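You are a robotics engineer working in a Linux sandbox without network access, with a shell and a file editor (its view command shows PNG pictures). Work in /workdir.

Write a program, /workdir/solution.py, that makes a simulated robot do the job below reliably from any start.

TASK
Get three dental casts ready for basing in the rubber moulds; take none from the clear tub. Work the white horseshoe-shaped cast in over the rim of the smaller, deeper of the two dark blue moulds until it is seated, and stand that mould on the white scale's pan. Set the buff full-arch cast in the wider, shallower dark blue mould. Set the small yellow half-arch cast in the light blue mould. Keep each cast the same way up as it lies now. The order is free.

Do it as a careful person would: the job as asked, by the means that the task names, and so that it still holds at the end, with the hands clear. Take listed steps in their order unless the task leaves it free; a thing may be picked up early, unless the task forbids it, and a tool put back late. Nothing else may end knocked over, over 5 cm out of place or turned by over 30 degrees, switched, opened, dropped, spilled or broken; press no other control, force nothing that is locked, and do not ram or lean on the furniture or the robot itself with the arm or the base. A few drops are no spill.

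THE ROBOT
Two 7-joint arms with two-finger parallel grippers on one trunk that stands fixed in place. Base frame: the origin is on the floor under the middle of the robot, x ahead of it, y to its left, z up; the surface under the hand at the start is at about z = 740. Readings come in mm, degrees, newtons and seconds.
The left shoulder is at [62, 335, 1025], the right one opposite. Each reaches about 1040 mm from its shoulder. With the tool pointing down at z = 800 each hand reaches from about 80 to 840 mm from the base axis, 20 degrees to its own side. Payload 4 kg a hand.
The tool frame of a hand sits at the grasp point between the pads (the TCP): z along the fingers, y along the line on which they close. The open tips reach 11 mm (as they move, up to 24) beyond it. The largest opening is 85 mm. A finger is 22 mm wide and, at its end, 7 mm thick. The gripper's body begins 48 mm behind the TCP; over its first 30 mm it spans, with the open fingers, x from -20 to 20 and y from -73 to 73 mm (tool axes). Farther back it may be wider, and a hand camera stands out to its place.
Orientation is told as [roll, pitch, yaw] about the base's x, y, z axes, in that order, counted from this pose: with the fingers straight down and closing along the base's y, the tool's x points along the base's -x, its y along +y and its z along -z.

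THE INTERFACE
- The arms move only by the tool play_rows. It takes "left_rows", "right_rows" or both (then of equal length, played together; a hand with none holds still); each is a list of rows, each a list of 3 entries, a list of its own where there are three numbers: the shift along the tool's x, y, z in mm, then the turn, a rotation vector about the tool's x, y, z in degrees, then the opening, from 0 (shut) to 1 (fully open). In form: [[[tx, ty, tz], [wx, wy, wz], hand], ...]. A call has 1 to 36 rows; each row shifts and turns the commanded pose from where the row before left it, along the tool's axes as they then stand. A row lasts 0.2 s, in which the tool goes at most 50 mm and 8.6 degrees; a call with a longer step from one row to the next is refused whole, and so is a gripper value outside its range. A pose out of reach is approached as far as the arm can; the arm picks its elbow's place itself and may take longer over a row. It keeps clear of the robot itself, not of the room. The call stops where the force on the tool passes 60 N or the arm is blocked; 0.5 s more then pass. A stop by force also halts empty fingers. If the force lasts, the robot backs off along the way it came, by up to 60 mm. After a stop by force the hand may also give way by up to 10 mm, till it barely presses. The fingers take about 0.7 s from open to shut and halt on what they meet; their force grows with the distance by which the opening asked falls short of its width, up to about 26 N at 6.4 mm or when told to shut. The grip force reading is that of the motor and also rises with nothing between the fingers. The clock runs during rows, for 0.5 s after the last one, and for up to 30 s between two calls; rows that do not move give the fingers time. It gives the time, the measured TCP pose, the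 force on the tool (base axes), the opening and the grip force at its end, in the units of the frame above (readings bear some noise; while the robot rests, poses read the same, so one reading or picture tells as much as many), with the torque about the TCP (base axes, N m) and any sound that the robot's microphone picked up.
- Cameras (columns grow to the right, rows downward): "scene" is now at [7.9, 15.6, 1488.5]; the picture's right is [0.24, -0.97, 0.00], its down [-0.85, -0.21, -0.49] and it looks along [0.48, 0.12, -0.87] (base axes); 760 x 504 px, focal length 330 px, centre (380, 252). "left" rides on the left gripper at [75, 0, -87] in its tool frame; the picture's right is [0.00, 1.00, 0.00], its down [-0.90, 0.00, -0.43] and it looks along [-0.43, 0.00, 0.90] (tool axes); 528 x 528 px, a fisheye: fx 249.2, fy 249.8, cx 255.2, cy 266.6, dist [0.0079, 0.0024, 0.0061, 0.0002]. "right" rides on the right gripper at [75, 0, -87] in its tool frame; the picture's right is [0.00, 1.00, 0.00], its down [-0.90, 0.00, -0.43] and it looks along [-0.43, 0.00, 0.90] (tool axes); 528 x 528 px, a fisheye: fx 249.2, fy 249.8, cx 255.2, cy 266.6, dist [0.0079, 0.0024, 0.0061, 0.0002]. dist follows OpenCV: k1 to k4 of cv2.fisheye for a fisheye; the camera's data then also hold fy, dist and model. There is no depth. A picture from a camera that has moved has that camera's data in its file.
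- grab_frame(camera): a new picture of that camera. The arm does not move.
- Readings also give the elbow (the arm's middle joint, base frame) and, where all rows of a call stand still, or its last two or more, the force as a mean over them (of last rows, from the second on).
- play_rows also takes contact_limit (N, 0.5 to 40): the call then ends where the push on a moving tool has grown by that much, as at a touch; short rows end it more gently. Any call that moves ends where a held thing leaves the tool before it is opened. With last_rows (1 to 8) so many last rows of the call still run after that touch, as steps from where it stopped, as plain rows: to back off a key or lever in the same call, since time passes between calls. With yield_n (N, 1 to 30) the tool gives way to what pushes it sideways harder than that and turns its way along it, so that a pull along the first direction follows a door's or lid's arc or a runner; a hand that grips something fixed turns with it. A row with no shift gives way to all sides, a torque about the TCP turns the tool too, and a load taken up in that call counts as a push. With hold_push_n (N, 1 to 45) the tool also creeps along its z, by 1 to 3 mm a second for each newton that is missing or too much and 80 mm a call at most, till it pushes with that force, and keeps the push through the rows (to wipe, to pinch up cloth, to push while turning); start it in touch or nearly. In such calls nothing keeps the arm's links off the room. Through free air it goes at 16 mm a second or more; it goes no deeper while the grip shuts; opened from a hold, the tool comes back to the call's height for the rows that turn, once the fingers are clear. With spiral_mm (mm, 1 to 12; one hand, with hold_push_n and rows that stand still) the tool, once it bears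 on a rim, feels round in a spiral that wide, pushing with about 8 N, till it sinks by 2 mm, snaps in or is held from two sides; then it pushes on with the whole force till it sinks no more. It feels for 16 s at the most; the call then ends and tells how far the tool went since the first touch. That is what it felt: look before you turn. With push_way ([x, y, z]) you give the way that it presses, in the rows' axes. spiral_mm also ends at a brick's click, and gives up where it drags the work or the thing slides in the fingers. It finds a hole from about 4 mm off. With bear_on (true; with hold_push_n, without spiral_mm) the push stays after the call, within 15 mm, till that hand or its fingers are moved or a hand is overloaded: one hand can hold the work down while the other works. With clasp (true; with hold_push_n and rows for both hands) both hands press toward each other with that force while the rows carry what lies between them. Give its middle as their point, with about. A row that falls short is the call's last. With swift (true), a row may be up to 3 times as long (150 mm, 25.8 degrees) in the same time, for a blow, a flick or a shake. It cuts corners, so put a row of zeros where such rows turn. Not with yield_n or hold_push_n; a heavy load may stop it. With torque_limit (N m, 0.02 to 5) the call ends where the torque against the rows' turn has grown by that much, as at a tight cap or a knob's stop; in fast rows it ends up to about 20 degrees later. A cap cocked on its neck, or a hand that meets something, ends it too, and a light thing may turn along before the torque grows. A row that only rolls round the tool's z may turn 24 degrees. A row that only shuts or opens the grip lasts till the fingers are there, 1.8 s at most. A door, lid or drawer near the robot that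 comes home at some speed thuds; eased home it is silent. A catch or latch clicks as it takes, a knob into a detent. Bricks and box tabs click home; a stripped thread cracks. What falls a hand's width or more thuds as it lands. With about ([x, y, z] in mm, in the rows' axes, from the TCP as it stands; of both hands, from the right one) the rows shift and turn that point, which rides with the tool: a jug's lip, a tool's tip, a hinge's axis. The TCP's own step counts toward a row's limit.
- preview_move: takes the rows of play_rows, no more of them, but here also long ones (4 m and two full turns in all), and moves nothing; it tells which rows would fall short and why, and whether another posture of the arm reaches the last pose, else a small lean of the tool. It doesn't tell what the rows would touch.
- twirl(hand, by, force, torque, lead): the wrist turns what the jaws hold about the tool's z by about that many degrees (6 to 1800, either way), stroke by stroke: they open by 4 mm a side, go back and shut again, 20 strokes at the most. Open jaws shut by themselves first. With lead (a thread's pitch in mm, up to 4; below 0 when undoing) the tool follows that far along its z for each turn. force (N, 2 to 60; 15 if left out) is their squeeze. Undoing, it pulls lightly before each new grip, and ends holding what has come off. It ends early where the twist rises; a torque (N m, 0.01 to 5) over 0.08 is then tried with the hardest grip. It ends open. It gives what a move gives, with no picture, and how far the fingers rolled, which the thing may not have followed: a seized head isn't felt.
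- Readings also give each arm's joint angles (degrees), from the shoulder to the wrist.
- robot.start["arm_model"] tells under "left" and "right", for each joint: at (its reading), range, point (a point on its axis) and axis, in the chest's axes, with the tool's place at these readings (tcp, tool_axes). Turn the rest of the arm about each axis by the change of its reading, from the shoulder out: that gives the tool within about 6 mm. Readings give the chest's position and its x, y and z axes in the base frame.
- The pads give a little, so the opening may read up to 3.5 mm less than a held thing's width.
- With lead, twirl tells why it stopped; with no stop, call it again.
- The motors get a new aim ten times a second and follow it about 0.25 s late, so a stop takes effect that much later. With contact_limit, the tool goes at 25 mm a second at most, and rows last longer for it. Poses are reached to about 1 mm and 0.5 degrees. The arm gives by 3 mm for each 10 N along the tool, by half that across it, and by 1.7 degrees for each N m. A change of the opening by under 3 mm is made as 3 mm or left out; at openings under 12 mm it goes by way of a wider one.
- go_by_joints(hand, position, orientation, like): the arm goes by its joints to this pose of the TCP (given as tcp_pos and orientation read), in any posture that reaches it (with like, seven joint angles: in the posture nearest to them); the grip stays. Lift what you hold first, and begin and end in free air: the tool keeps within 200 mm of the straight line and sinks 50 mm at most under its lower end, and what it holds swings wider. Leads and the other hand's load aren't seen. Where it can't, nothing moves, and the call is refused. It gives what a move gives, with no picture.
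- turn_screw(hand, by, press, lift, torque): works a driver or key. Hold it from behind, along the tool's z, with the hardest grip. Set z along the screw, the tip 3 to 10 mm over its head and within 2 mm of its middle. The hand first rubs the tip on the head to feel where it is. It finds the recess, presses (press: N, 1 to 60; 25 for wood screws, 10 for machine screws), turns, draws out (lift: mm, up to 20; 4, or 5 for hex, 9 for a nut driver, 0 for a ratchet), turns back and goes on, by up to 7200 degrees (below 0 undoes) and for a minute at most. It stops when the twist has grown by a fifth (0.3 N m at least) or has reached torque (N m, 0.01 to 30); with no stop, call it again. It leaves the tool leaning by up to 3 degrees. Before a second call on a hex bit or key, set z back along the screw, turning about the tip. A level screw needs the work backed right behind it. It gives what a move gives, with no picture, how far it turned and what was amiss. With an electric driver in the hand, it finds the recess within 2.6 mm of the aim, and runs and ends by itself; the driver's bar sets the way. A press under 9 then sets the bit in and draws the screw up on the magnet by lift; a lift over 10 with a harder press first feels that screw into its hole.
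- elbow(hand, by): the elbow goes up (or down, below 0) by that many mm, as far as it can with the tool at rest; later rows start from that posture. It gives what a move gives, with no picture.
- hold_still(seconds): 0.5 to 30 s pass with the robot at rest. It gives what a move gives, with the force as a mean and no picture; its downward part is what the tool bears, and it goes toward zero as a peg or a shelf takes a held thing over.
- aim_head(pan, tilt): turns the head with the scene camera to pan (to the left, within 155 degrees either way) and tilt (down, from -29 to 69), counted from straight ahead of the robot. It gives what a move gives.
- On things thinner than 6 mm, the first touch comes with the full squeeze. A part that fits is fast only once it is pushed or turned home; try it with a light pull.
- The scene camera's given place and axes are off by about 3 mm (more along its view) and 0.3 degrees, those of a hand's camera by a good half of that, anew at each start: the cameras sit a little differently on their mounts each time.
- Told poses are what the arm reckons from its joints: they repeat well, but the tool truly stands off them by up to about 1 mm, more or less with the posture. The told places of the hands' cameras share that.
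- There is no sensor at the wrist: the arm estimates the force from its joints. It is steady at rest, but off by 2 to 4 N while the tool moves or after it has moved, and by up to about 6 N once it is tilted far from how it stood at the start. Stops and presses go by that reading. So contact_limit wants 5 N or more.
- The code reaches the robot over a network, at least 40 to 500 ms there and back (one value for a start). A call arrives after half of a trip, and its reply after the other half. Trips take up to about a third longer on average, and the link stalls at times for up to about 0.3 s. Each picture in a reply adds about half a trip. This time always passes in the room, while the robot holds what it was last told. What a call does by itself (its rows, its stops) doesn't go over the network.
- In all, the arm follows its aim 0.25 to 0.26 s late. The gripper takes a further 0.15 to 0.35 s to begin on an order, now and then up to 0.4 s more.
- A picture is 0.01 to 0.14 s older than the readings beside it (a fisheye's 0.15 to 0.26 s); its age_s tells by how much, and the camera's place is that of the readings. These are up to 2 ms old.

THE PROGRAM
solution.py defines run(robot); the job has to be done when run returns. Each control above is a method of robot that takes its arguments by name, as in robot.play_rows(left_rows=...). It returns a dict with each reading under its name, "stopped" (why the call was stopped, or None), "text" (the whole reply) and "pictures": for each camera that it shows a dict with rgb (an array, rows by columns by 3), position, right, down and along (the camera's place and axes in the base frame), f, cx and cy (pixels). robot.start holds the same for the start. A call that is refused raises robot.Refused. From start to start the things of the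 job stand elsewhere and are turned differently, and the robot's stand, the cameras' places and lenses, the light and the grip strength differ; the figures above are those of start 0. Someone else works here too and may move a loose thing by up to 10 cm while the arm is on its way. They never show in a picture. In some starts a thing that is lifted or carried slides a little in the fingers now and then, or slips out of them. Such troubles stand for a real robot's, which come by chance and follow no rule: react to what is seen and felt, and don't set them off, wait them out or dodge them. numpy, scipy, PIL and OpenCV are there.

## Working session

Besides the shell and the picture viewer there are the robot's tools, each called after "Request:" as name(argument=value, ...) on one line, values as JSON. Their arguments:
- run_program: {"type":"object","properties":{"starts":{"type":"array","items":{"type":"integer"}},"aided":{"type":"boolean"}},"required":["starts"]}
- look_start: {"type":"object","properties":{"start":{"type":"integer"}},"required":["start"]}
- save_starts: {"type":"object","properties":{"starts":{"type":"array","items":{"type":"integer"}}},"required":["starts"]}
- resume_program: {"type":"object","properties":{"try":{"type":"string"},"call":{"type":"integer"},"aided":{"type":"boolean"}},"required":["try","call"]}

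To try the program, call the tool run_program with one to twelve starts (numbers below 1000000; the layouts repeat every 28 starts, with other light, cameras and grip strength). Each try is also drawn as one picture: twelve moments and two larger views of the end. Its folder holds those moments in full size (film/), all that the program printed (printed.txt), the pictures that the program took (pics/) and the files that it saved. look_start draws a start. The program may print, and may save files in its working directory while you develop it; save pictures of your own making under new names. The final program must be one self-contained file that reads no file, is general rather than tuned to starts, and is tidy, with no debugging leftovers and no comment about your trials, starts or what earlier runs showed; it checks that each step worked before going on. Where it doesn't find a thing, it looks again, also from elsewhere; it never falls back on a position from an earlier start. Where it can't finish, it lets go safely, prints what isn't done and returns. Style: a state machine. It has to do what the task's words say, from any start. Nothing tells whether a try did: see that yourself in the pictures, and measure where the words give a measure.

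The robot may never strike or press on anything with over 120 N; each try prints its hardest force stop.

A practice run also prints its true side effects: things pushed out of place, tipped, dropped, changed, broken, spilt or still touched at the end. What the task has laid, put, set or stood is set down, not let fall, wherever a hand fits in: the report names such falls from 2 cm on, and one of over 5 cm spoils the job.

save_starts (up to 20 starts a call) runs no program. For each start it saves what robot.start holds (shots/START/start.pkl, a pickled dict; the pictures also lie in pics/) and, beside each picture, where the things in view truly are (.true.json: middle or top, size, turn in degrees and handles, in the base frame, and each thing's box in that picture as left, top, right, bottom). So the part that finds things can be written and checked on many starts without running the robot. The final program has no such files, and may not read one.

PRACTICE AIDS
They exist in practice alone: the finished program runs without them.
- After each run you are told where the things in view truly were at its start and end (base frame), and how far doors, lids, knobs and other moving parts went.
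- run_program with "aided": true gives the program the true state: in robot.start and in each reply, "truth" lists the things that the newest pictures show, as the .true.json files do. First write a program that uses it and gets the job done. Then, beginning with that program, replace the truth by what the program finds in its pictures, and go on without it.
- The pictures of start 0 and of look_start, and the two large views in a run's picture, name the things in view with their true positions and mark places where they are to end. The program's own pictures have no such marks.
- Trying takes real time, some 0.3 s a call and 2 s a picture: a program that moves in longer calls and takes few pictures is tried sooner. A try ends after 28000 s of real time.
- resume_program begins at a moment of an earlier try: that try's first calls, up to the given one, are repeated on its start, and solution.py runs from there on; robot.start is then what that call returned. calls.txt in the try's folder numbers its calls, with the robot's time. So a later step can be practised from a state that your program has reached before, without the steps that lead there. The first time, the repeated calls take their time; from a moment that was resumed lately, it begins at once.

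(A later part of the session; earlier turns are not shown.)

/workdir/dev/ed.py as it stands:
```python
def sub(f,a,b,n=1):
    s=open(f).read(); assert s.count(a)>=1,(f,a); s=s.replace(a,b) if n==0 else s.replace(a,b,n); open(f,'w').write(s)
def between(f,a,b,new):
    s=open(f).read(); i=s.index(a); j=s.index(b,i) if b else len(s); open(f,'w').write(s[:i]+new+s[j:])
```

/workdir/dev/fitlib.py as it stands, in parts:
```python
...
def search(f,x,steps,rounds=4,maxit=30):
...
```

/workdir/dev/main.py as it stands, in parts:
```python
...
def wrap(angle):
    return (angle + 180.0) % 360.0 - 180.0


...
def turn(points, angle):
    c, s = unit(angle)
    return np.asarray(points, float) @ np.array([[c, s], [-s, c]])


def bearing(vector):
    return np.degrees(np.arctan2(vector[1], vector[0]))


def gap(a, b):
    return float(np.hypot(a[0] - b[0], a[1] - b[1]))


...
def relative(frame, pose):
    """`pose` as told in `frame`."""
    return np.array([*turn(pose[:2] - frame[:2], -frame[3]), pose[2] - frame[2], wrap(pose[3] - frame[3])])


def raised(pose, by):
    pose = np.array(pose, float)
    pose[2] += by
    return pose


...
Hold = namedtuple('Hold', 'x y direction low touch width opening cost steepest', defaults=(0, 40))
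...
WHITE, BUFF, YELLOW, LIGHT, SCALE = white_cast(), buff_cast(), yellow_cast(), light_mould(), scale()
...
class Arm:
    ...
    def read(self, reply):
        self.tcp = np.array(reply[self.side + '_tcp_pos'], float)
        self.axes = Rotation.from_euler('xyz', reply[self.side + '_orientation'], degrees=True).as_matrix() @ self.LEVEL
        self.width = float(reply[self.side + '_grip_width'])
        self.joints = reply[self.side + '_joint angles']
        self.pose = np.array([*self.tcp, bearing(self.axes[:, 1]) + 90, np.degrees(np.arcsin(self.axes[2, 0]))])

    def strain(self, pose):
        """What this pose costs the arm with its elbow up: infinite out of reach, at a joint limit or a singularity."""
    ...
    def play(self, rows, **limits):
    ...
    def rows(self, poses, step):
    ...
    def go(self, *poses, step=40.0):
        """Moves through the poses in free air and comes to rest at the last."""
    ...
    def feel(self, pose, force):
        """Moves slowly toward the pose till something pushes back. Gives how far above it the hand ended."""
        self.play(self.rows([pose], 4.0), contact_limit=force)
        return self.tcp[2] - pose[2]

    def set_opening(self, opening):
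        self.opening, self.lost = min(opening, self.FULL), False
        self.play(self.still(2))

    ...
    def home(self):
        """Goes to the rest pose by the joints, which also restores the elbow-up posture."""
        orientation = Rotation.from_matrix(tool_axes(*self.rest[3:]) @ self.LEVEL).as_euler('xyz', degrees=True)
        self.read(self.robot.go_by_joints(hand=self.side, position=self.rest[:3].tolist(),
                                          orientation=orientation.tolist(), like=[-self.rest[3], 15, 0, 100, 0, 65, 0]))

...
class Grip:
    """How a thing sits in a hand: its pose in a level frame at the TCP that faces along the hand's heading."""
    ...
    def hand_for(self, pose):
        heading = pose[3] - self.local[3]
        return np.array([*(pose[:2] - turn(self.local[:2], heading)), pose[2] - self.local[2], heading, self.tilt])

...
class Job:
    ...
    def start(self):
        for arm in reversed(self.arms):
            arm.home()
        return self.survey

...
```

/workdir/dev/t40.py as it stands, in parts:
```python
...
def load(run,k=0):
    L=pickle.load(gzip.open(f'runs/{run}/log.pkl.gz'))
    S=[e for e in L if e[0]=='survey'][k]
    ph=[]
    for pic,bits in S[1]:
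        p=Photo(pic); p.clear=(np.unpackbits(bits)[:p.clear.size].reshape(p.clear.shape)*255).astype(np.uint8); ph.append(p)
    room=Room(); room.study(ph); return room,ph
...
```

Request:
resume_program(try="036_start295", call=108, aided=true)

```text
start 295: the program ran to its end; ended at 265 s after 1 calls; force stops 0; side effects: next lower is still touched; picture: runs/038_start295/film.png
truly, at the start (base frame, mm): white lower cast middle [650.0, 181.0, 752.0], turned -20.0 degrees; medium base former middle [368.0, 219.0, 754.0], turned 45.0 degrees; kitchen scale pan top [558.0, -150.0, 758.0], turned -90.0 degrees; buff upper cast middle [824.0, 161.0, 754.0], turned 80.0 degrees; large base former middle [538.0, 57.0, 750.0], turned 70.0 degrees; numbered yellow part cast middle [549.0, 258.0, 751.0], turned 97.0 degrees; small base former middle [395.0, 77.0, 756.0], turned -71.0 degrees; kitchen scale middle [540.0, -150.0, 749.0], turned -90.0 degrees; kitchen scale tare button middle [454.0, -205.0, 759.0], slid to -0.0 (shut 0.0, open 2.0); hollow printed model middle [406.0, 443.0, 754.0], turned -90.0 degrees; yellow cast scrap middle [595.0, 474.0, 778.0], turned -130.0 degrees; white cast scrap middle [542.0, 506.0, 767.0], turned -66.0 degrees; yellow cast scrap middle [578.0, 495.0, 774.0], turned -121.0 degrees; blue impression tray middle [601.0, 521.0, 782.0], turned 139.0 degrees; buff cast scrap middle [574.0, 517.0, 765.0], turned -144.0 degrees; yellow upper cast middle [585.0, 483.0, 757.0], turned 33.0 degrees
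truly, at the end (base frame, mm): white lower cast middle [541.0, 217.0, 752.0], turned -60.0 degrees; medium base former middle [368.0, 219.0, 754.0], turned 45.0 degrees; kitchen scale pan top [558.0, -150.0, 758.0], turned -90.0 degrees; buff upper cast middle [824.0, 161.0, 754.0], turned 80.0 degrees; large base former middle [538.0, 57.0, 750.0], turned 70.0 degrees; numbered yellow part cast middle [392.0, 84.0, 755.0], turned -1.0 degrees; small base former middle [395.0, 77.0, 756.0], turned -71.0 degrees; pumice jar middle [740.0, 140.0, 777.0], turned -90.0 degrees; pumice jar lid middle [740.0, 140.0, 811.0], turned -90.0 degrees; hollow printed model middle [406.0, 443.0, 754.0], turned -90.0 degrees; yellow cast scrap middle [595.0, 474.0, 778.0], turned -130.0 degrees; yellow upper cast middle [585.0, 483.0, 757.0], turned 33.0 degrees; yellow cast scrap middle [578.0, 495.0, 774.0], turned -121.0 degrees; white cast scrap middle [542.0, 506.0, 767.0], turned -66.0 degrees; printed arch model middle [438.0, 562.0, 751.0], turned -90.0 degrees; buff cast scrap middle [574.0, 517.0, 765.0], turned -144.0 degrees
truly, parts that move: kitchen scale tare button slides from 0 (shut) to 2 (open) mm: -0 at the start, -0 to -0 on the way, -0 at the end
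time_s: 264.4
left_tcp_pos: [339.9, 470.0, 998.2]
left_orientation: [0.0, 0.1, -153.5]
left_ft_force: [0.9, 0.8, 2.2]
left_mean force: [1.1, 0.9, 1.62]
left_torque: [-0.14, 0.11, -0.07]
left_grip_width: 40.1
left_gripper_force: 0.2
left_joint angles: [-31.8, 4.2, -5.3, 111.6, 0.4, 64.1, -0.1]
left_elbow: [82.9, 351.0, 1444.1]
right_tcp_pos: [532.7, 236.9, 787.8]
right_orientation: [-0.7, 25.9, -151.5]
right_ft_force: [-0.9, 1.7, 9.9]
right_mean force: [0.86, 0.79, 5.95]
right_torque: [0.24, 0.18, 0.01]
right_grip_width: 0.0
right_gripper_force: 18.5
right_joint angles: [51.3, 58.3, -6.6, 67.2, 28.9, 33.8, -46.2]
right_elbow: [287.8, -54.1, 1246.1]
right joints allow a turn about the tool's z of: [180.0, -240.0]
chest position: [-0.2, -0.2, 1024.8]
chest axes: [[1.0, 0.0, 0.0003], [0.0, 1.0, 0.0], [-0.0003, 0.0, 1.0]]
head pan, tilt: [8.1, 51.9]
{'name': 'white lower cast', 'centre': [541.0, 217.0, 752.0], 'size': [70.0, 57.0, 24.0], 'yaw': -60.0, 'tilt': 0, 'foot_top_z': [740.0, 764.0]}
```

Request:
resume_program(try="036_start295", call=110, aided=true)

```text
start 295: the program ran to its end; ended at 269 s after 1 calls; force stops 0; side effects: none; picture: runs/039_start295/film.png
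truly, at the start (base frame, mm): white lower cast middle [650.0, 181.0, 752.0], turned -20.0 degrees; medium base former middle [368.0, 219.0, 754.0], turned 45.0 degrees; kitchen scale pan top [558.0, -150.0, 758.0], turned -90.0 degrees; buff upper cast middle [824.0, 161.0, 754.0], turned 80.0 degrees; large base former middle [538.0, 57.0, 750.0], turned 70.0 degrees; numbered yellow part cast middle [549.0, 258.0, 751.0], turned 97.0 degrees; small base former middle [395.0, 77.0, 756.0], turned -71.0 degrees; kitchen scale middle [540.0, -150.0, 749.0], turned -90.0 degrees; kitchen scale tare button middle [454.0, -205.0, 759.0], slid to -0.0 (shut 0.0, open 2.0); hollow printed model middle [406.0, 443.0, 754.0], turned -90.0 degrees; yellow cast scrap middle [595.0, 474.0, 778.0], turned -130.0 degrees; white cast scrap middle [542.0, 506.0, 767.0], turned -66.0 degrees; yellow cast scrap middle [578.0, 495.0, 774.0], turned -121.0 degrees; blue impression tray middle [601.0, 521.0, 782.0], turned 139.0 degrees; buff cast scrap middle [574.0, 517.0, 765.0], turned -144.0 degrees; yellow upper cast middle [585.0, 483.0, 757.0], turned 33.0 degrees
truly, at the end (base frame, mm): white lower cast middle [541.0, 216.0, 752.0], turned -60.0 degrees; medium base former middle [368.0, 219.0, 754.0], turned 45.0 degrees; kitchen scale pan top [558.0, -150.0, 758.0], turned -90.0 degrees; buff upper cast middle [824.0, 161.0, 754.0], turned 80.0 degrees; large base former middle [538.0, 57.0, 750.0], turned 70.0 degrees; numbered yellow part cast middle [392.0, 84.0, 755.0], turned -1.0 degrees; small base former middle [395.0, 77.0, 756.0], turned -71.0 degrees; pumice jar lid middle [740.0, 140.0, 811.0], turned -90.0 degrees; pumice jar middle [740.0, 140.0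, 777.0], turned -90.0 degrees; hollow printed model middle [406.0, 443.0, 754.0], turned -90.0 degrees; yellow cast scrap middle [595.0, 474.0, 778.0], turned -130.0 degrees; yellow upper cast middle [585.0, 483.0, 757.0], turned 33.0 degrees; yellow cast scrap middle [578.0, 495.0, 774.0], turned -121.0 degrees; printed arch model middle [438.0, 562.0, 751.0], turned -90.0 degrees; white cast scrap middle [542.0, 506.0, 767.0], turned -66.0 degrees; blue impression tray middle [601.0, 521.0, 782.0], turned 139.0 degrees
truly, parts that move: kitchen scale tare button slides from 0 (shut) to 2 (open) mm: -0 at the start, -0 to -0 on the way, -0 at the end
time_s: 268.4
left_tcp_pos: [340.1, 470.1, 998.1]
left_orientation: [0.0, 0.1, -153.5]
left_ft_force: [1.0, 0.6, 1.9]
left_torque: [-0.11, 0.12, -0.05]
left_grip_width: 40.1
left_gripper_force: 0.0
left_joint angles: [-31.8, 4.2, -5.3, 111.6, 0.4, 64.1, -0.1]
left_elbow: [82.9, 351.2, 1444.2]
right_tcp_pos: [532.7, 225.2, 805.9]
right_orientation: [0.6, 24.1, -151.3]
right_ft_force: [2.3, -0.9, -2.1]
right_torque: [0.16, 0.31, 0.02]
right_grip_width: 80.0
right_gripper_force: 0.1
right_joint angles: [50.4, 56.7, -7.7, 66.3, 27.8, 38.4, -43.9]
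right_elbow: [288.0, -63.0, 1256.8]
right joints allow a turn about the tool's z of: [180.0, -240.0]
chest position: [0.0, -0.2, 1024.8]
chest axes: [[1.0, 0.0, 0.0], [0.0, 1.0, 0.0], [0.0, 0.0, 1.0]]
head pan, tilt: [8.1, 51.9]
{'name': 'white lower cast', 'centre': [541.0, 216.0, 752.0], 'size': [70.0, 57.0, 24.0], 'yaw': -60.0, 'tilt': 0, 'foot_top_z': [740.0, 764.0]}
```

Request:
resume_program(try="036_start295", call=109, aided=true)

```text
start 295: the program ran to its end; ended at 267 s after 1 calls; force stops 0; side effects: none; picture: runs/040_start295/film.png
truly, at the start (base frame, mm): white lower cast middle [650.0, 181.0, 752.0], turned -20.0 degrees; medium base former middle [368.0, 219.0, 754.0], turned 45.0 degrees; kitchen scale pan top [558.0, -150.0, 758.0], turned -90.0 degrees; buff upper cast middle [824.0, 161.0, 754.0], turned 80.0 degrees; large base former middle [538.0, 57.0, 750.0], turned 70.0 degrees; numbered yellow part cast middle [549.0, 258.0, 751.0], turned 97.0 degrees; small base former middle [395.0, 77.0, 756.0], turned -71.0 degrees; kitchen scale middle [540.0, -150.0, 749.0], turned -90.0 degrees; kitchen scale tare button middle [454.0, -205.0, 759.0], slid to -0.0 (shut 0.0, open 2.0); hollow printed model middle [406.0, 443.0, 754.0], turned -90.0 degrees; yellow cast scrap middle [595.0, 474.0, 778.0], turned -130.0 degrees; white cast scrap middle [542.0, 506.0, 767.0], turned -66.0 degrees; yellow cast scrap middle [578.0, 495.0, 774.0], turned -121.0 degrees; blue impression tray middle [601.0, 521.0, 782.0], turned 139.0 degrees; buff cast scrap middle [574.0, 517.0, 765.0], turned -144.0 degrees; yellow upper cast middle [585.0, 483.0, 757.0], turned 33.0 degrees
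truly, at the end (base frame, mm): white lower cast middle [541.0, 216.0, 752.0], turned -60.0 degrees; medium base former middle [368.0, 219.0, 754.0], turned 45.0 degrees; kitchen scale pan top [558.0, -150.0, 758.0], turned -90.0 degrees; buff upper cast middle [824.0, 161.0, 754.0], turned 80.0 degrees; large base former middle [538.0, 57.0, 750.0], turned 70.0 degrees; numbered yellow part cast middle [392.0, 84.0, 755.0], turned -1.0 degrees; small base former middle [395.0, 77.0, 756.0], turned -71.0 degrees; pumice jar middle [740.0, 140.0, 777.0], turned -90.0 degrees; pumice jar lid middle [740.0, 140.0, 811.0], turned -90.0 degrees; hollow printed model middle [406.0, 443.0, 754.0], turned -90.0 degrees; yellow cast scrap middle [595.0, 474.0, 778.0], turned -130.0 degrees; yellow upper cast middle [585.0, 483.0, 757.0], turned 33.0 degrees; yellow cast scrap middle [578.0, 495.0, 774.0], turned -121.0 degrees; white cast scrap middle [542.0, 506.0, 767.0], turned -66.0 degrees; printed arch model middle [438.0, 562.0, 751.0], turned -90.0 degrees; buff cast scrap middle [574.0, 517.0, 765.0], turned -144.0 degrees
truly, parts that move: kitchen scale tare button slides from 0 (shut) to 2 (open) mm: -0 at the start, -0 to -0 on the way, -0 at the end
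time_s: 266.8
left_tcp_pos: [340.1, 470.1, 998.1]
left_orientation: [0.0, 0.1, -153.5]
left_ft_force: [0.8, 0.9, 1.9]
left_mean force: [0.92, 0.68, 1.86]
left_torque: [-0.14, 0.07, -0.04]
left_grip_width: 40.1
left_gripper_force: 0.2
left_joint angles: [-31.8, 4.2, -5.3, 111.6, 0.4, 64.1, -0.1]
left_elbow: [82.9, 351.0, 1444.1]
right_tcp_pos: [532.7, 236.7, 788.1]
right_orientation: [-0.7, 25.9, -151.5]
right_ft_force: [0.9, 0.0, -2.7]
right_mean force: [0.8, -0.29, -2.21]
right_torque: [0.11, 0.08, 0.0]
right_grip_width: 80.0
right_gripper_force: 0.1
right_joint angles: [51.3, 58.2, -6.5, 67.3, 28.8, 33.8, -46.2]
right_elbow: [286.8, -54.1, 1247.1]
right joints allow a turn about the tool's z of: [180.0, -240.0]
chest position: [0.0, -0.2, 1024.8]
chest axes: [[1.0, 0.0, 0.0], [0.0, 1.0, 0.0], [0.0, 0.0, 1.0]]
head pan, tilt: [8.1, 51.9]
{'name': 'white lower cast', 'centre': [541.0, 216.0, 752.0], 'size': [70.0, 57.0, 24.0], 'yaw': -60.0, 'tilt': 0, 'foot_top_z': [740.0, 764.0]}
```

```bash
cd /workdir && ls runs/03[789]_start295/pics runs/040_start295/pics | tr '\n' ' '; python3 - <<'E'
from PIL import Image
import glob
ims=[Image.open(sorted(glob.glob(f'/workdir/runs/{n}_start295/pics/*_right.png'))[-1]).crop((130,180,400,450)).resize((540,540),Image.LANCZOS) for n in ('037','038','040','039')]
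W=Image.new('RGB',(1080,1080))
for i,m in enumerate(ims): W.paste(m.point(lambda v:min(255,int(v*1.7))),(540*(i%2),540*(i//2)))
W.save('/workdir/view/a.png')
E
```

```text
runs/037_start295/pics: 136_right.json 136_right.png  runs/038_start295/pics: 138_right.json 138_right.png  runs/039_start295/pics: 140_right.json 140_right.png  runs/040_start295/pics: 139_right.json 139_right.png 
```

View /workdir/view/a.png

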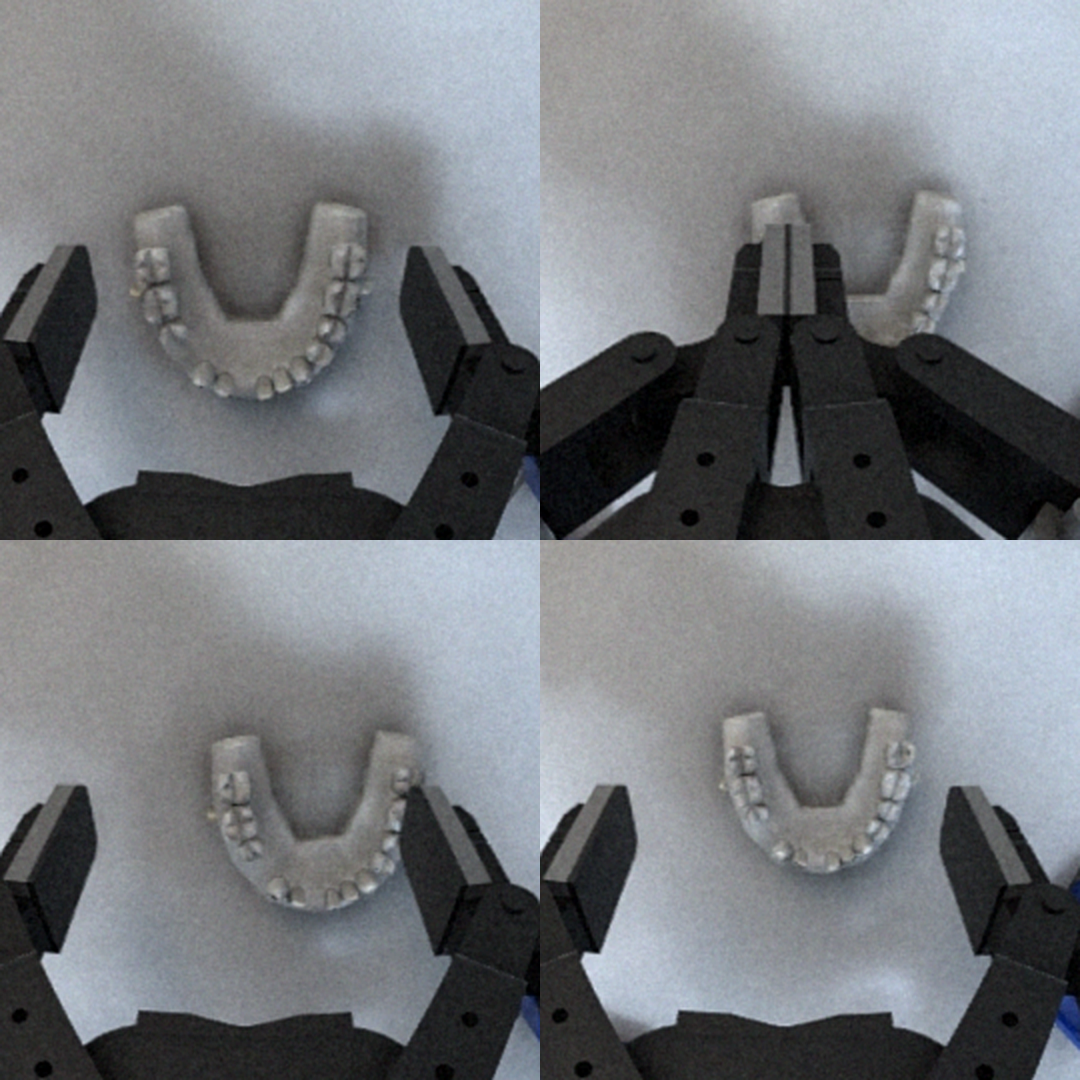

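```bash
cd /workdir && cat > solution.py <<'E'
def run(robot):
    def show(n,r): print(n,r['right_tcp_pos'],r['right_ft_force'],r['right_grip_width'],r['right_joint angles'],r['stopped'])
    z=lambda o,n=2:[[[0,0,0],[0,0,0],o/85]]*n
    show('still',robot.play_rows(right_rows=z(80)))
    show('68',robot.play_rows(right_rows=z(68)))
    show('0',robot.play_rows(right_rows=z(0)))
    show('0',robot.play_rows(right_rows=z(0)))
    show('80',robot.play_rows(right_rows=z(80)))
    show('0',robot.play_rows(right_rows=z(0)))
    show('80',robot.play_rows(right_rows=z(80)))
E
```

```text
(no output)
```

Request:
resume_program(try="036_start295", call=107, aided=true)

```text
start 295: the program ran to its end; ended at 275 s after 7 calls; force stops 0; side effects: none; picture: runs/041_start295/film.png
truly, at the start (base frame, mm): white lower cast middle [650.0, 181.0, 752.0], turned -20.0 degrees; medium base former middle [368.0, 219.0, 754.0], turned 45.0 degrees; kitchen scale pan top [558.0, -150.0, 758.0], turned -90.0 degrees; buff upper cast middle [824.0, 161.0, 754.0], turned 80.0 degrees; large base former middle [538.0, 57.0, 750.0], turned 70.0 degrees; numbered yellow part cast middle [549.0, 258.0, 751.0], turned 97.0 degrees; small base former middle [395.0, 77.0, 756.0], turned -71.0 degrees; kitchen scale middle [540.0, -150.0, 749.0], turned -90.0 degrees; kitchen scale tare button middle [454.0, -205.0, 759.0], slid to -0.0 (shut 0.0, open 2.0); hollow printed model middle [406.0, 443.0, 754.0], turned -90.0 degrees; yellow cast scrap middle [595.0, 474.0, 778.0], turned -130.0 degrees; white cast scrap middle [542.0, 506.0, 767.0], turned -66.0 degrees; yellow cast scrap middle [578.0, 495.0, 774.0], turned -121.0 degrees; blue impression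 tray middle [601.0, 521.0, 782.0], turned 139.0 degrees; buff cast scrap middle [574.0, 517.0, 765.0], turned -144.0 degrees; yellow upper cast middle [585.0, 483.0, 757.0], turned 33.0 degrees
truly, at the end (base frame, mm): white lower cast middle [544.0, 214.0, 752.0], turned -62.0 degrees; medium base former middle [368.0, 219.0, 754.0], turned 45.0 degrees; kitchen scale pan top [558.0, -150.0, 758.0], turned -90.0 degrees; buff upper cast middle [824.0, 161.0, 754.0], turned 80.0 degrees; large base former middle [538.0, 57.0, 750.0], turned 70.0 degrees; numbered yellow part cast middle [392.0, 84.0, 755.0], turned -1.0 degrees; small base former middle [395.0, 77.0, 756.0], turned -71.0 degrees; pumice jar middle [740.0, 140.0, 777.0], turned -90.0 degrees; pumice jar lid middle [740.0, 140.0, 811.0], turned -90.0 degrees; hollow printed model middle [406.0, 443.0, 754.0], turned -90.0 degrees; yellow cast scrap middle [595.0, 474.0, 778.0], turned -130.0 degrees; yellow upper cast middle [585.0, 483.0, 757.0], turned 33.0 degrees; yellow cast scrap middle [578.0, 495.0, 774.0], turned -121.0 degrees; white cast scrap middle [542.0, 506.0, 767.0], turned -66.0 degrees; printed arch model middle [438.0, 562.0, 751.0], turned -90.0 degrees; buff cast scrap middle [574.0, 517.0, 765.0], turned -144.0 degrees
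truly, parts that move: kitchen scale tare button slides from 0 (shut) to 2 (open) mm: -0 at the start, -0 to -0 on the way, -0 at the end
still [532.2, 230.3, 774.7] [3.2, 0.7, -0.5] 80.0 [51.4, 59.2, -6.1, 67.5, 29.0, 33.7, -46.7] None
68 [532.3, 230.3, 774.7] [2.8, 0.0, -1.1] 68.0 [51.2, 59.2, -6.4, 67.6, 29.1, 33.5, -46.2] None
0 [535.4, 233.8, 788.2] [2.2, 1.6, -1.0] 0.0 [51.1, 58.2, -6.4, 67.4, 28.8, 33.7, -46.3] stopped in row 2 (right hand): the held thing left the tool; the commanded pose is now the measured one
0 [535.6, 233.8, 788.1] [2.1, 1.9, -0.5] 0.0 [51.1, 58.2, -6.4, 67.4, 28.9, 33.7, -46.2] None
80 [535.5, 233.5, 787.7] [2.1, 0.8, -1.1] 80.4 [51.1, 58.2, -6.4, 67.4, 28.8, 33.7, -46.2] None
0 [535.5, 233.5, 788.1] [2.2, 0.8, 0.3] 0.0 [51.1, 58.2, -6.4, 67.4, 28.8, 33.7, -46.2] None
80 [535.3, 233.4, 787.9] [2.3, 0.9, -0.4] 80.0 [51.1, 58.2, -6.4, 67.4, 28.8, 33.7, -46.2] None
```

```bash
cd /workdir && cat > dev/t41.py <<'E'
import glob,re,collections
R=collections.defaultdict(list)
for f in sorted(glob.glob('runs/*/log.txt')):
    n=int(f.split('/')[1][:3])
    if n<14: continue
    cur=None
    for l in open(f):
        m=re.search(r'plan .*? (\w+) (?:cast|mould): (\w+) tilt (-?\d+) dir (\S+)',l)
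        if m: cur=(m[1],int(m[3]),m[4])
        if l.strip().startswith('shut') and cur: R[cur].append([f[5:17],float(l.split()[1]),'']); last=R[cur][-1]
        if 'left the tool' in l and '!!' in l and cur and R[cur]: R[cur][-1][2]='S'
for k in sorted(R):
    if k[0]=='white': print(k,len(R[k]),'slips',sum(x[2]=='S' for x in R[k]),[ (x[0],x[1]) for x in R[k] if x[1]<55][:8])
E
python3 dev/t41.py
cat > solution.py <<'E'
def run(robot):
    def show(n,r): print(n,r['right_tcp_pos'],r['right_ft_force'],r['right_grip_width'],r['right_gripper_force'],r['stopped'])
    z=lambda o,n=2:[[[0,0,0],[0,0,0],o/85]]*n
    for o in (68,65,62,59,56,53,0): show(o,robot.play_rows(right_rows=z(o)))
E
```

```text
('white', -35, '90/10') 4 slips 0 []
('white', 0, '0/14') 75 slips 6 [('019_start24/', 19.2)]
('white', 0, '90/14') 3 slips 2 []
('white', 0, '90/2') 4 slips 0 [('019_start15/', 32.0), ('022_start12/', 36.8), ('022_start12/', 37.2), ('033_start211', 31.9)]
('white', 0, '90/31') 4 slips 0 [('024_start16/', 24.4), ('025_start21/', 14.7), ('034_start219', 0.0)]
('white', 10, '0/14') 17 slips 4 []
('white', 10, '90/2') 2 slips 1 [('022_start12/', 35.2), ('022_start12/', 37.6)]
('white', 10, '90/31') 4 slips 0 [('023_start12/', 18.4), ('023_start7/l', 18.5), ('024_start7/l', 19.3)]
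('white', 18, '0/14') 1 slips 1 []
('white', 18, '90/31') 1 slips 0 []
('white', 25, '0/14') 2 slips 1 []
```

Request:
resume_program(try="036_start295", call=107, aided=true)

```text
start 295: the program ran to its end; ended at 275 s after 7 calls; force stops 0; side effects: next lower is still touched; picture: runs/042_start295/film.png
truly, at the start (base frame, mm): white lower cast middle [650.0, 181.0, 752.0], turned -20.0 degrees; medium base former middle [368.0, 219.0, 754.0], turned 45.0 degrees; kitchen scale pan top [558.0, -150.0, 758.0], turned -90.0 degrees; buff upper cast middle [824.0, 161.0, 754.0], turned 80.0 degrees; large base former middle [538.0, 57.0, 750.0], turned 70.0 degrees; numbered yellow part cast middle [549.0, 258.0, 751.0], turned 97.0 degrees; small base former middle [395.0, 77.0, 756.0], turned -71.0 degrees; kitchen scale middle [540.0, -150.0, 749.0], turned -90.0 degrees; kitchen scale tare button middle [454.0, -205.0, 759.0], slid to -0.0 (shut 0.0, open 2.0); hollow printed model middle [406.0, 443.0, 754.0], turned -90.0 degrees; yellow cast scrap middle [595.0, 474.0, 778.0], turned -130.0 degrees; white cast scrap middle [542.0, 506.0, 767.0], turned -66.0 degrees; yellow cast scrap middle [578.0, 495.0, 774.0], turned -121.0 degrees; blue impression tray middle [601.0, 521.0, 782.0], turned 139.0 degrees; buff cast scrap middle [574.0, 517.0, 765.0], turned -144.0 degrees; yellow upper cast middle [585.0, 483.0, 757.0], turned 33.0 degrees
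truly, at the end (base frame, mm): white lower cast middle [532.0, 230.0, 752.0], turned -61.0 degrees; medium base former middle [368.0, 219.0, 754.0], turned 45.0 degrees; kitchen scale pan top [558.0, -150.0, 758.0], turned -90.0 degrees; buff upper cast middle [824.0, 161.0, 754.0], turned 80.0 degrees; large base former middle [538.0, 57.0, 750.0], turned 70.0 degrees; numbered yellow part cast middle [392.0, 84.0, 755.0], turned -1.0 degrees; small base former middle [395.0, 77.0, 756.0], turned -71.0 degrees; pumice jar middle [740.0, 140.0, 777.0], turned -90.0 degrees; pumice jar lid middle [740.0, 140.0, 811.0], turned -90.0 degrees; hollow printed model middle [406.0, 443.0, 754.0], turned -90.0 degrees; yellow cast scrap middle [595.0, 474.0, 778.0], turned -130.0 degrees; yellow upper cast middle [585.0, 483.0, 757.0], turned 33.0 degrees; yellow cast scrap middle [578.0, 495.0, 774.0], turned -121.0 degrees; white cast scrap middle [542.0, 506.0, 767.0], turned -66.0 degrees; printed arch model middle [438.0, 562.0, 751.0], turned -90.0 degrees; buff cast scrap middle [574.0, 517.0, 765.0], turned -144.0 degrees
truly, parts that move: kitchen scale tare button slides from 0 (shut) to 2 (open) mm: -0 at the start, -0 to -0 on the way, -0 at the end
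68 [532.8, 230.6, 774.3] [3.1, 0.6, -0.9] 68.0 0.0 None
65 [532.9, 230.7, 774.5] [3.1, 0.6, -0.9] 64.8 0.1 None
62 [532.8, 230.7, 774.5] [3.1, 0.6, -0.8] 61.9 0.1 None
59 [532.9, 230.6, 774.6] [3.1, 0.2, -0.9] 60.0 1.9 None
56 [532.9, 230.6, 774.6] [2.9, 0.3, -0.9] 60.0 14.4 None
53 [533.0, 231.3, 778.7] [1.6, 0.5, 1.6] 55.7 16.1 stopped in row 2 (right hand): the held thing left the tool; the commanded pose is now the measured one
0 [533.0, 231.3, 778.8] [1.7, 0.5, 1.5] 55.7 27.2 None
```

```bash
cd /workdir && sed -i "s/    if k\[0\]=='white': print/    print/; s/,\[ (x\[0\].*$/)/" dev/t41.py && python3 dev/t41.py; ls dev/*.py | tr '\n' ' '; grep -l "Planner" dev/t*.py
```

```text
('buff', -45, '105/12') 1 slips 0
('buff', 0, '-14/14') 2 slips 1
('buff', 0, '105/14') 2 slips 0
('buff', 0, '130/12') 5 slips 0
('buff', 0, '22/13') 5 slips 0
('buff', 0, '60/2') 1 slips 1
('buff', 0, '94/6') 1 slips 0
('buff', 10, '-14/14') 9 slips 0
('buff', 10, '130/12') 3 slips 0
('buff', 10, '150/11') 2 slips 0
('buff', 10, '22/13') 6 slips 0
('buff', 10, '22/2') 1 slips 0
('buff', 10, '55/23') 1 slips 0
('buff', 10, '90/23') 2 slips 0
('buff', 18, '125/23') 1 slips 0
('buff', 18, '150/11') 8 slips 1
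('buff', 18, '22/13') 16 slips 1
('buff', 18, '42/2') 4 slips 1
('buff', 18, '90/23') 1 slips 1
('buff', 25, '-14/14') 8 slips 0
('buff', 25, '0/23') 1 slips 0
('buff', 25, '130/12') 1 slips 0
('buff', 25, '150/11') 2 slips 1
('buff', 25, '22/13') 4 slips 0
('buff', 25, '55/23') 1 slips 0
('buff', 30, '-14/14') 4 slips 1
('buff', 30, '130/12') 3 slips 0
('buff', 30, '22/13') 3 slips 0
('buff', 30, '87/12') 1 slips 0
('buff', 35, '-14/14') 5 slips 2
('buff', 35, '130/12') 2 slips 0
('buff', 35, '42/2') 1 slips 0
('deep', 0, '90/10') 51 slips 0
('deep', 10, '90/10') 12 slips 0
('deep', 18, '0/10') 1 slips 0
('deep', 18, '90/10') 11 slips 0
('deep', 25, '90/10') 1 slips 0
('white', -35, '90/10') 4 slips 0
('white', 0, '0/14') 75 slips 6
('white', 0, '90/14') 3 slips 2
('white', 0, '90/2') 4 slips 0
('white', 0, '90/31') 4 slips 0
('white', 10, '0/14') 17 slips 4
('white', 10, '90/2') 2 slips 1
('white', 10, '90/31') 4 slips 0
('white', 18, '0/14') 1 slips 1
('white', 18, '90/31') 1 slips 0
('white', 25, '0/14') 2 slips 1
('yellow', -35, '82/2') 4 slips 1
('yellow', -25, '82/2') 1 slips 0
('yellow', 0, '0/2') 78 slips 4
('yellow', 0, '82/14') 1 slips 0
('yellow', 0, '82/2') 1 slips 0
('yellow', 0, '90/20') 3 slips 0
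('yellow', 0, '91/14') 1 slips 0
('yellow', 0, '91/2') 1 slips 0
('yellow', 0, '98/2') 8 slips 0
('yellow', 10, '0/2') 5 slips 0
('yellow', 10, '82/14') 1 slips 0
('yellow', 10, '87/14') 1 slips 0
('yellow', 10, '87/2') 2 slips 1
('yellow', 10, '90/20') 1 slips 0
('yellow', 10, '98/2') 1 slips 0
('yellow', 18, '0/2') 2 slips 0
('yellow', 18, '82/2') 2 slips 0
('yellow', 18, '87/2') 1 slips 0
('yellow', 18, '98/2') 1 slips 0
('yellow', 25, '0/2') 2 slips 0
('yellow', 25, '82/2') 1 slips 0
dev/arm0.py dev/base.py dev/cam.py dev/crop.py dev/dig.py dev/e1.py dev/e2.py dev/e3.py dev/e4.py dev/e5.py dev/ed.py dev/ends.py dev/exp1.py dev/exp2.py dev/exp3.py dev/exp4.py dev/exp5.py dev/exp6.py dev/exp_tail.py dev/final_v1.py dev/fit1.py dev/fitlib.py dev/fits.py dev/hook.py dev/lamp.py dev/lamp2.py dev/lamp3.py dev/lamp4.py dev/list.py dev/main.py dev/mont.py dev/o1.py dev/o2.py dev/pics.py dev/sab.py dev/sab2.py dev/sum.py dev/sv.py dev/t1.py dev/t10.py dev/t11.py dev/t12.py dev/t13.py dev/t14.py dev/t15.py dev/t16.py dev/t17.py dev/t18.py dev/t19.py dev/t2.py dev/t20.py dev/t21.py dev/t22.py dev/t23.py dev/t24.py dev/t25.py dev/t26.py dev/t27.py dev/t28.py dev/t29.py dev/t3.py dev/t30.py dev/t31.py dev/t32.py dev/t33.py dev/t34.py dev/t35.py dev/t36.py dev/t37.py dev/t38.py dev/t39.py dev/t4.py dev/t40.py dev/t41.py dev/t5.py dev/t6.py dev/t7.py dev/t8.py dev/t9.py dev/unused.py dev/v1.py dev/v2.py dev/v3.py dev/vt.py dev/wt.py dev/t13.py
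dev/t31.py
dev/t4.py
```

```bash
cd /workdir && cat src/[a-g]_*.py > solution.py && cat >> solution.py <<'E'

def run(robot):
    arm=Arm(robot,'right'); arm.opening=80
    def truth():
        t=[t for t in robot.grab_frame(camera='right')['truth'] if 'white lower' in t['name']][0]
        return np.array([*t['centre'][:2],t['foot_top_z'][0],t['yaw']],float),t['tilt']
    arm.go(raised(arm.pose,30),step=15)
    for name,hold in (('y15t17',Hold(0,15,0,14,17,61,80)),('old',WHITE.holds[0])):
      for tilt,err in ((25,(0,0,0)),(25,(-2.5,0,1)),(25,(2.5,0,1)),(18,(-2.5,0,1)),(10,(-2.5,0,1)),(25,(2.5,0,-1))):
        pose,_=truth(); g=min((Grip(arm,WHITE,hold,f,tilt) for f in (0,180)),key=lambda g:abs(wrap(g.hand_for(pose)[3]-arm.pose[3])))
        h=g.hand_for(pose); h[:2]+=turn(err[:2],h[3]); h[2]+=err[2]
        try:
            arm.go(raised(h,25),h,step=10); before=arm.tcp.copy(); arm.set_opening(0); rise=arm.tcp-before; w=arm.width
            arm.go(raised(arm.pose,12),step=10); p,t=truth()
            print(name,tilt,err,'w',w,arm.width,'rise',rise.round(1),'moved',relative(pose,p).round(),t)
            arm.feel(raised(arm.pose,-13),7)
        except Setback as e: print(name,tilt,err,e)
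        arm.set_opening(80); arm.play(arm.rows([raised(arm.pose,25)],15))
E
```

```text
(no output)
```

Request:
resume_program(try="036_start295", call=107, aided=true)

```text
start 295: the program ran to its end; ended at 399 s after 93 calls; force stops 0; side effects: none; picture: runs/043_start295/film.png
truly, at the start (base frame, mm): white lower cast middle [650.0, 181.0, 752.0], turned -20.0 degrees; medium base former middle [368.0, 219.0, 754.0], turned 45.0 degrees; kitchen scale pan top [558.0, -150.0, 758.0], turned -90.0 degrees; buff upper cast middle [824.0, 161.0, 754.0], turned 80.0 degrees; large base former middle [538.0, 57.0, 750.0], turned 70.0 degrees; numbered yellow part cast middle [549.0, 258.0, 751.0], turned 97.0 degrees; small base former middle [395.0, 77.0, 756.0], turned -71.0 degrees; kitchen scale middle [540.0, -150.0, 749.0], turned -90.0 degrees; kitchen scale tare button middle [454.0, -205.0, 759.0], slid to -0.0 (shut 0.0, open 2.0); hollow printed model middle [406.0, 443.0, 754.0], turned -90.0 degrees; yellow cast scrap middle [595.0, 474.0, 778.0], turned -130.0 degrees; white cast scrap middle [542.0, 506.0, 767.0], turned -66.0 degrees; yellow cast scrap middle [578.0, 495.0, 774.0], turned -121.0 degrees; blue impression tray middle [601.0, 521.0, 782.0], turned 139.0 degrees; buff cast scrap middle [574.0, 517.0, 765.0], turned -144.0 degrees; yellow upper cast middle [585.0, 483.0, 757.0], turned 33.0 degrees
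truly, at the end (base frame, mm): white lower cast middle [598.0, 203.0, 752.0], turned -50.0 degrees; medium base former middle [368.0, 219.0, 754.0], turned 45.0 degrees; kitchen scale pan top [558.0, -150.0, 758.0], turned -90.0 degrees; buff upper cast middle [824.0, 161.0, 754.0], turned 80.0 degrees; large base former middle [538.0, 57.0, 750.0], turned 70.0 degrees; numbered yellow part cast middle [392.0, 84.0, 755.0], turned -1.0 degrees; small base former middle [395.0, 77.0, 756.0], turned -71.0 degrees; pumice jar lid middle [740.0, 140.0, 811.0], turned -90.0 degrees; pumice jar middle [740.0, 140.0, 777.0], turned -90.0 degrees; yellow cast scrap middle [595.0, 474.0, 778.0], turned -130.0 degrees; hollow printed model middle [406.0, 443.0, 754.0], turned -90.0 degrees; separator bottle middle [835.0, 300.0, 805.0], turned -90.0 degrees; separator bottle cap middle [835.0, 300.0, 866.0], turned -90.0 degrees; yellow upper cast middle [585.0, 483.0, 757.0], turned 33.0 degrees; yellow cast scrap middle [578.0, 495.0, 774.0], turned -121.0 degrees; printed arch model middle [438.0, 562.0, 751.0], turned -90.0 degrees
truly, parts that move: kitchen scale tare button slides from 0 (shut) to 2 (open) mm: -0 at the start, -0 to -0 on the way, -0 at the end
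y15t17 25 (0, 0, 0) w 61.2 61.2 rise [0.3 0.1 1. ] moved [ 0.  0. 10. -1.] 0
y15t17 25 (-2.5, 0, 1) w 6.1 0.0 rise [ 3.3  2.1 12.7] moved [-22.   6.   0.   7.] 0
y15t17 25 (2.5, 0, 1) w 61.2 61.2 rise [0.1 0.4 0.8] moved [ 0.  0. 11.  1.] 0
y15t17 18 (-2.5, 0, 1) w 60.4 60.4 rise [0.  0.  0.3] moved [ 0.  0. 12.  0.] 0
y15t17 10 (-2.5, 0, 1) w 60.0 60.0 rise [0.3 0.1 0.7] moved [ 1. -1. 10. -1.] 0
y15t17 25 (2.5, 0, -1) w 62.3 62.3 rise [-0.1  0.  -0.1] moved [ 0.  0. 11.  0.] 0
old 25 (0, 0, 0) w 0.0 0.0 rise [ 3.9  3.2 14.7] moved [21. 10.  0.  0.] 0
old 25 (-2.5, 0, 1) the right arm fell short of its goal
old 25 (2.5, 0, 1) w 0.0 0.0 rise [ 3.   0.8 12.8] moved [23.  8.  0.  0.] 0
old 18 (-2.5, 0, 1) w 59.7 59.7 rise [-0.1  0.   0.1] moved [ 1.  1. 12.  0.] 0
old 10 (-2.5, 0, 1) w 59.7 59.7 rise [0.  0.6 0.3] moved [ 0.  0. 11.  0.] 0
old 25 (2.5, 0, -1) the right arm was stopped: stopped in row 3 (right hand): the held thing left the tool; the commanded pose is now the measured one
```

```bash
cd /workdir && cat > dev/exp7.py <<'E'

def run(robot):
    arms=[Arm(robot,'left'),Arm(robot,'right')]
    for a in arms[::-1]: a.home()
    N={WHITE:'white lower',BUFF:'buff upper',YELLOW:'numbered yellow'}
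    def get(T,th):
        t=[t for t in T if N[th] in t['name']][0]
        return np.array([*t['centre'][:2],t['foot_top_z'][0],t['yaw']],float),t['tilt']
    arm=arms[0]
    truth=lambda th:get(robot.grab_frame(camera=arm.side)['truth'],th)
    w0=get(robot.start['truth'],WHITE)[0]
    th,spot,holds,tilts,errs=CONFIG[round(w0[0])]
    pose=get(robot.start['truth'],th)[0]
    low={WHITE:Hold(0,12,0,2.5,6,66,84),BUFF:BUFF.holds[4],YELLOW:YELLOW.holds[0]}[th]
    az=bearing(np.array(spot)-arm.shoulder[:2])
    out=open('log.txt','w')
    def bring(pose,goal):
        g=min((Grip(arm,th,low,f,0) for f in (0,180)),key=lambda g:arm.strain(g.hand_for(pose))+arm.strain(g.hand_for(goal)))
        a,b=g.hand_for(pose),g.hand_for(goal)
        arm.set_opening(low.opening); arm.go(raised(a,45),step=40); arm.go(a,step=12); arm.set_opening(0)
        arm.go(raised(a,10),raised(b,10),raised(b,0.5),step=15); arm.set_opening(low.opening); arm.go(raised(b,45),step=15)
    for hold in holds:
      for flip in (0,180):
        for tilt in tilts:
          res=[]
          for err in errs:
            g=Grip(arm,th,hold,flip,tilt); goal=np.array([*spot,740,az+g.local[3]])
            for _ in range(3):
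              if gap(pose,goal)>22 or abs(wrap(pose[3]-goal[3]))>20:
                try: bring(pose,goal)
                except Setback as e: arm.set_opening(85); arm.play(arm.rows([raised(arm.pose,45)],15))
                pose,t=truth(th)
            h=g.hand_for(pose); h[:2]+=turn(err[:2],h[3]); h[2]+=err[2]
            try:
                if arm.opening!=hold.opening: arm.set_opening(hold.opening)
                arm.go(raised(h,25),step=20); arm.go(h,step=10); before=arm.tcp.copy(); arm.set_opening(0); rise=arm.tcp-before; w=arm.width
                at=arm.pose; up=raised(at,12); arm.go(up,step=10); arm.go(up+[-25,0,0,0,0],up,step=30); p,t=truth(th); m=relative(pose,p)
                res.append('%s w%.0f/%.0f r%.0f m%.0f y%.0f t%d'%('ok  ' if m[2]>8 and t<8 and rise[2]<2.5 else 'BAD ',w,arm.width,rise[2],np.hypot(*m[:2]),m[3],t))
                arm.go(at,step=8); pose=np.array([*p[:2],740,p[3]]); bad=res[-1][0]=='B'
            except Setback as e: res.append('LOST'); bad=True
            arm.set_opening(hold.opening); arm.play(arm.rows([raised(arm.pose,28)],15))
            if bad:
                pose,t=truth(th)
                if t>20: print('overturned',hold,flip,tilt,res,file=out,flush=True); return
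          print(th.name[:4],tuple(hold[:5]),flip,tilt,' | '.join(res),file=out,flush=True)
E
cat src/[a-g]_*.py dev/exp7.py > solution.py; cat >> solution.py <<'E'
E2=((-2,0,1),(2,0,1))
CONFIG={428:(BUFF,(690,220),BUFF.holds[:2],(18,25,30,35),E2),
        461:(BUFF,(680,260),BUFF.holds[2:4],(18,25,30,35),E2),
        683:(WHITE,(690,220),[Hold(0,15,0,13.5,14.5,61,80),Hold(0,15,0,12,13,61,80)],(10,18,25,30),E2)}
E
```

```text
(no output)
```

```bash
cd /workdir && python3 - <<'E'
from PIL import Image
import glob
ims=[Image.open(glob.glob(f'/workdir/runs/036_start{n}/pics/006_scene.png')[0]).crop((150,170,520,370)).resize((740,400),Image.LANCZOS) for n in ('287','298','294')]
W=Image.new('RGB',(740,1200))
for i,m in enumerate(ims): W.paste(m.point(lambda v:min(255,int(v*1.5))),(0,400*i))
W.save('/workdir/view/a.png')
E
```

```text
(no output)
```

View /workdir/view/a.png

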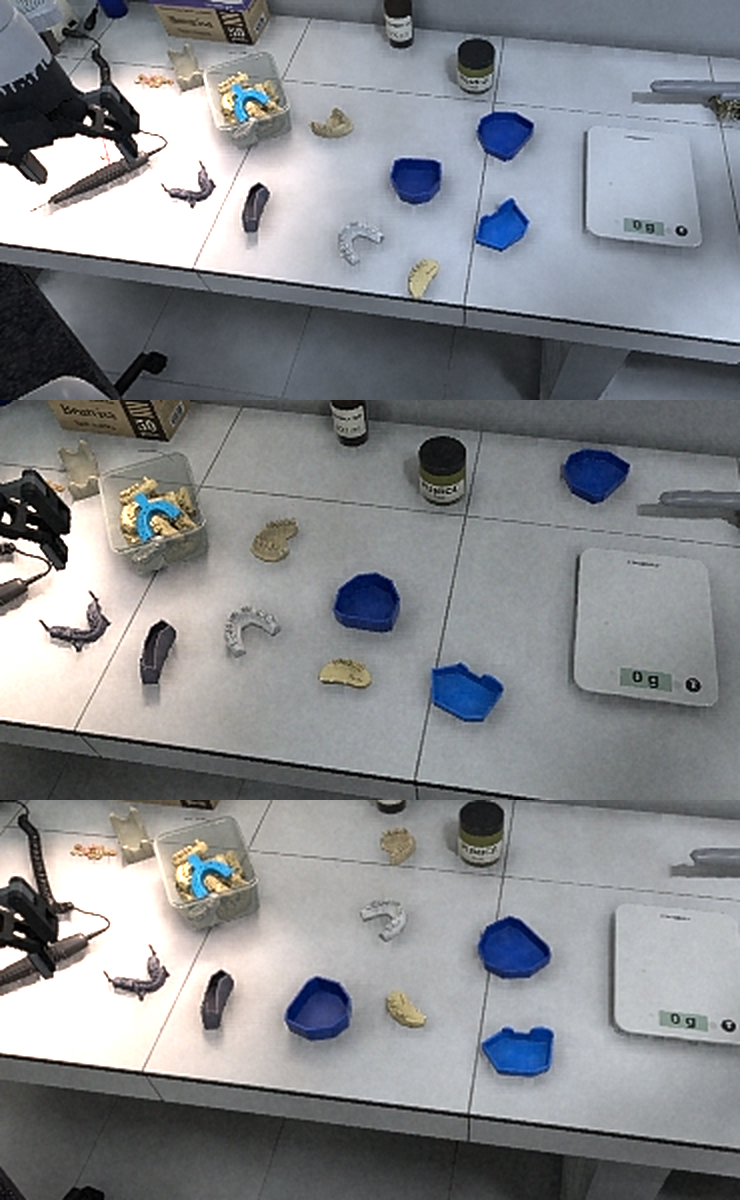

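```bash
cd /workdir && sed -i 's/461:(BUFF,(680,260)/461:(BUFF,(690,320)/; s/428:(BUFF,(690,220)/428:(BUFF,(730,270)/; s/683:(WHITE,(690,220)/683:(WHITE,(730,260)/' solution.py && python3 - <<'E'
import sys,pickle,glob; sys.path.insert(0,'dev')
from main import *
class R: start=pickle.load(open(sorted(glob.glob('shots/*/start.pkl'))[0],'rb'))
a=Arm(R,'left')
for s in ((690,320),(730,270)):
    print([round(a.strain(np.array([*s,775,bearing(np.array(s)-a.shoulder[:2]),t])),1) for t in (0,10,18,25,30,35)])
E
```

```text
[0.0, 0.0, np.float64(1.0), inf, inf, inf]
[0.0, 0.0, np.float64(0.0), np.float64(4.2), inf, inf]
```

```bash
cd /workdir && python3 - <<'E'
exec(open('dev/ed.py').read())
f='dev/exp7.py'
sub(f,"    arm=arms[0]\n","    arm=arms[1]\n")
sub(f,"    def bring(pose,goal):\n","    def bring(pose,goal):\n        arms[1].go(raised(arms[1].pose,60),arms[1].rest); arm=arms[0]\n")
sub(f,"arm.go(raised(a,45),step=40)","arm.go(raised(a,150),raised(a,45),step=40)")
sub(f,"arm.go(raised(b,45),step=15)\n","arm.go(raised(b,120),arm.rest)\n        arms[1].go(np.array([*spot,900,az,25]))\n")
sub(f,"except Setback as e: arm.set_opening(85); arm.play(arm.rows([raised(arm.pose,45)],15))","except Setback as e: arms[0].set_opening(85); arms[0].play(arms[0].rows([raised(arms[0].pose,120),arms[0].rest],30))")
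sub(f,"gap(pose,goal)>22","gap(pose,goal)>18")
E
cat src/[a-g]_*.py dev/exp7.py > solution.py; cat >> solution.py <<'E'
E2=((-2,0,1),(2,0,1))
CONFIG={428:(BUFF,(600,280),BUFF.holds[:2],(18,25,30,35),E2),
        461:(BUFF,(575,305),BUFF.holds[2:4],(18,25,30,35),E2),
        683:(WHITE,(640,245),[Hold(0,15,0,13.5,14.5,61,80),Hold(0,15,0,12,13,61,80)],(18,25,30,35),E2)}
E
python3 - <<'E'
import sys,pickle,glob; sys.path.insert(0,'dev')
from main import *
class R: start=pickle.load(open(sorted(glob.glob('shots/*/start.pkl'))[0],'rb'))
a=Arm(R,'right')
for s in ((600,280),(575,305),(640,245)):
    print([round(a.strain(np.array([*s,775,bearing(np.array(s)-a.shoulder[:2]),t])),1) for t in (0,10,18,25,30,35)])
E
```

```text
[inf, inf, np.float64(5.0), np.float64(1.8), np.float64(1.8), np.float64(4.6)]
[inf, inf, np.float64(8.7), np.float64(4.7), np.float64(4.7), np.float64(7.3)]
[inf, inf, np.float64(3.8), np.float64(0.0), np.float64(0.0), np.float64(2.7)]
```

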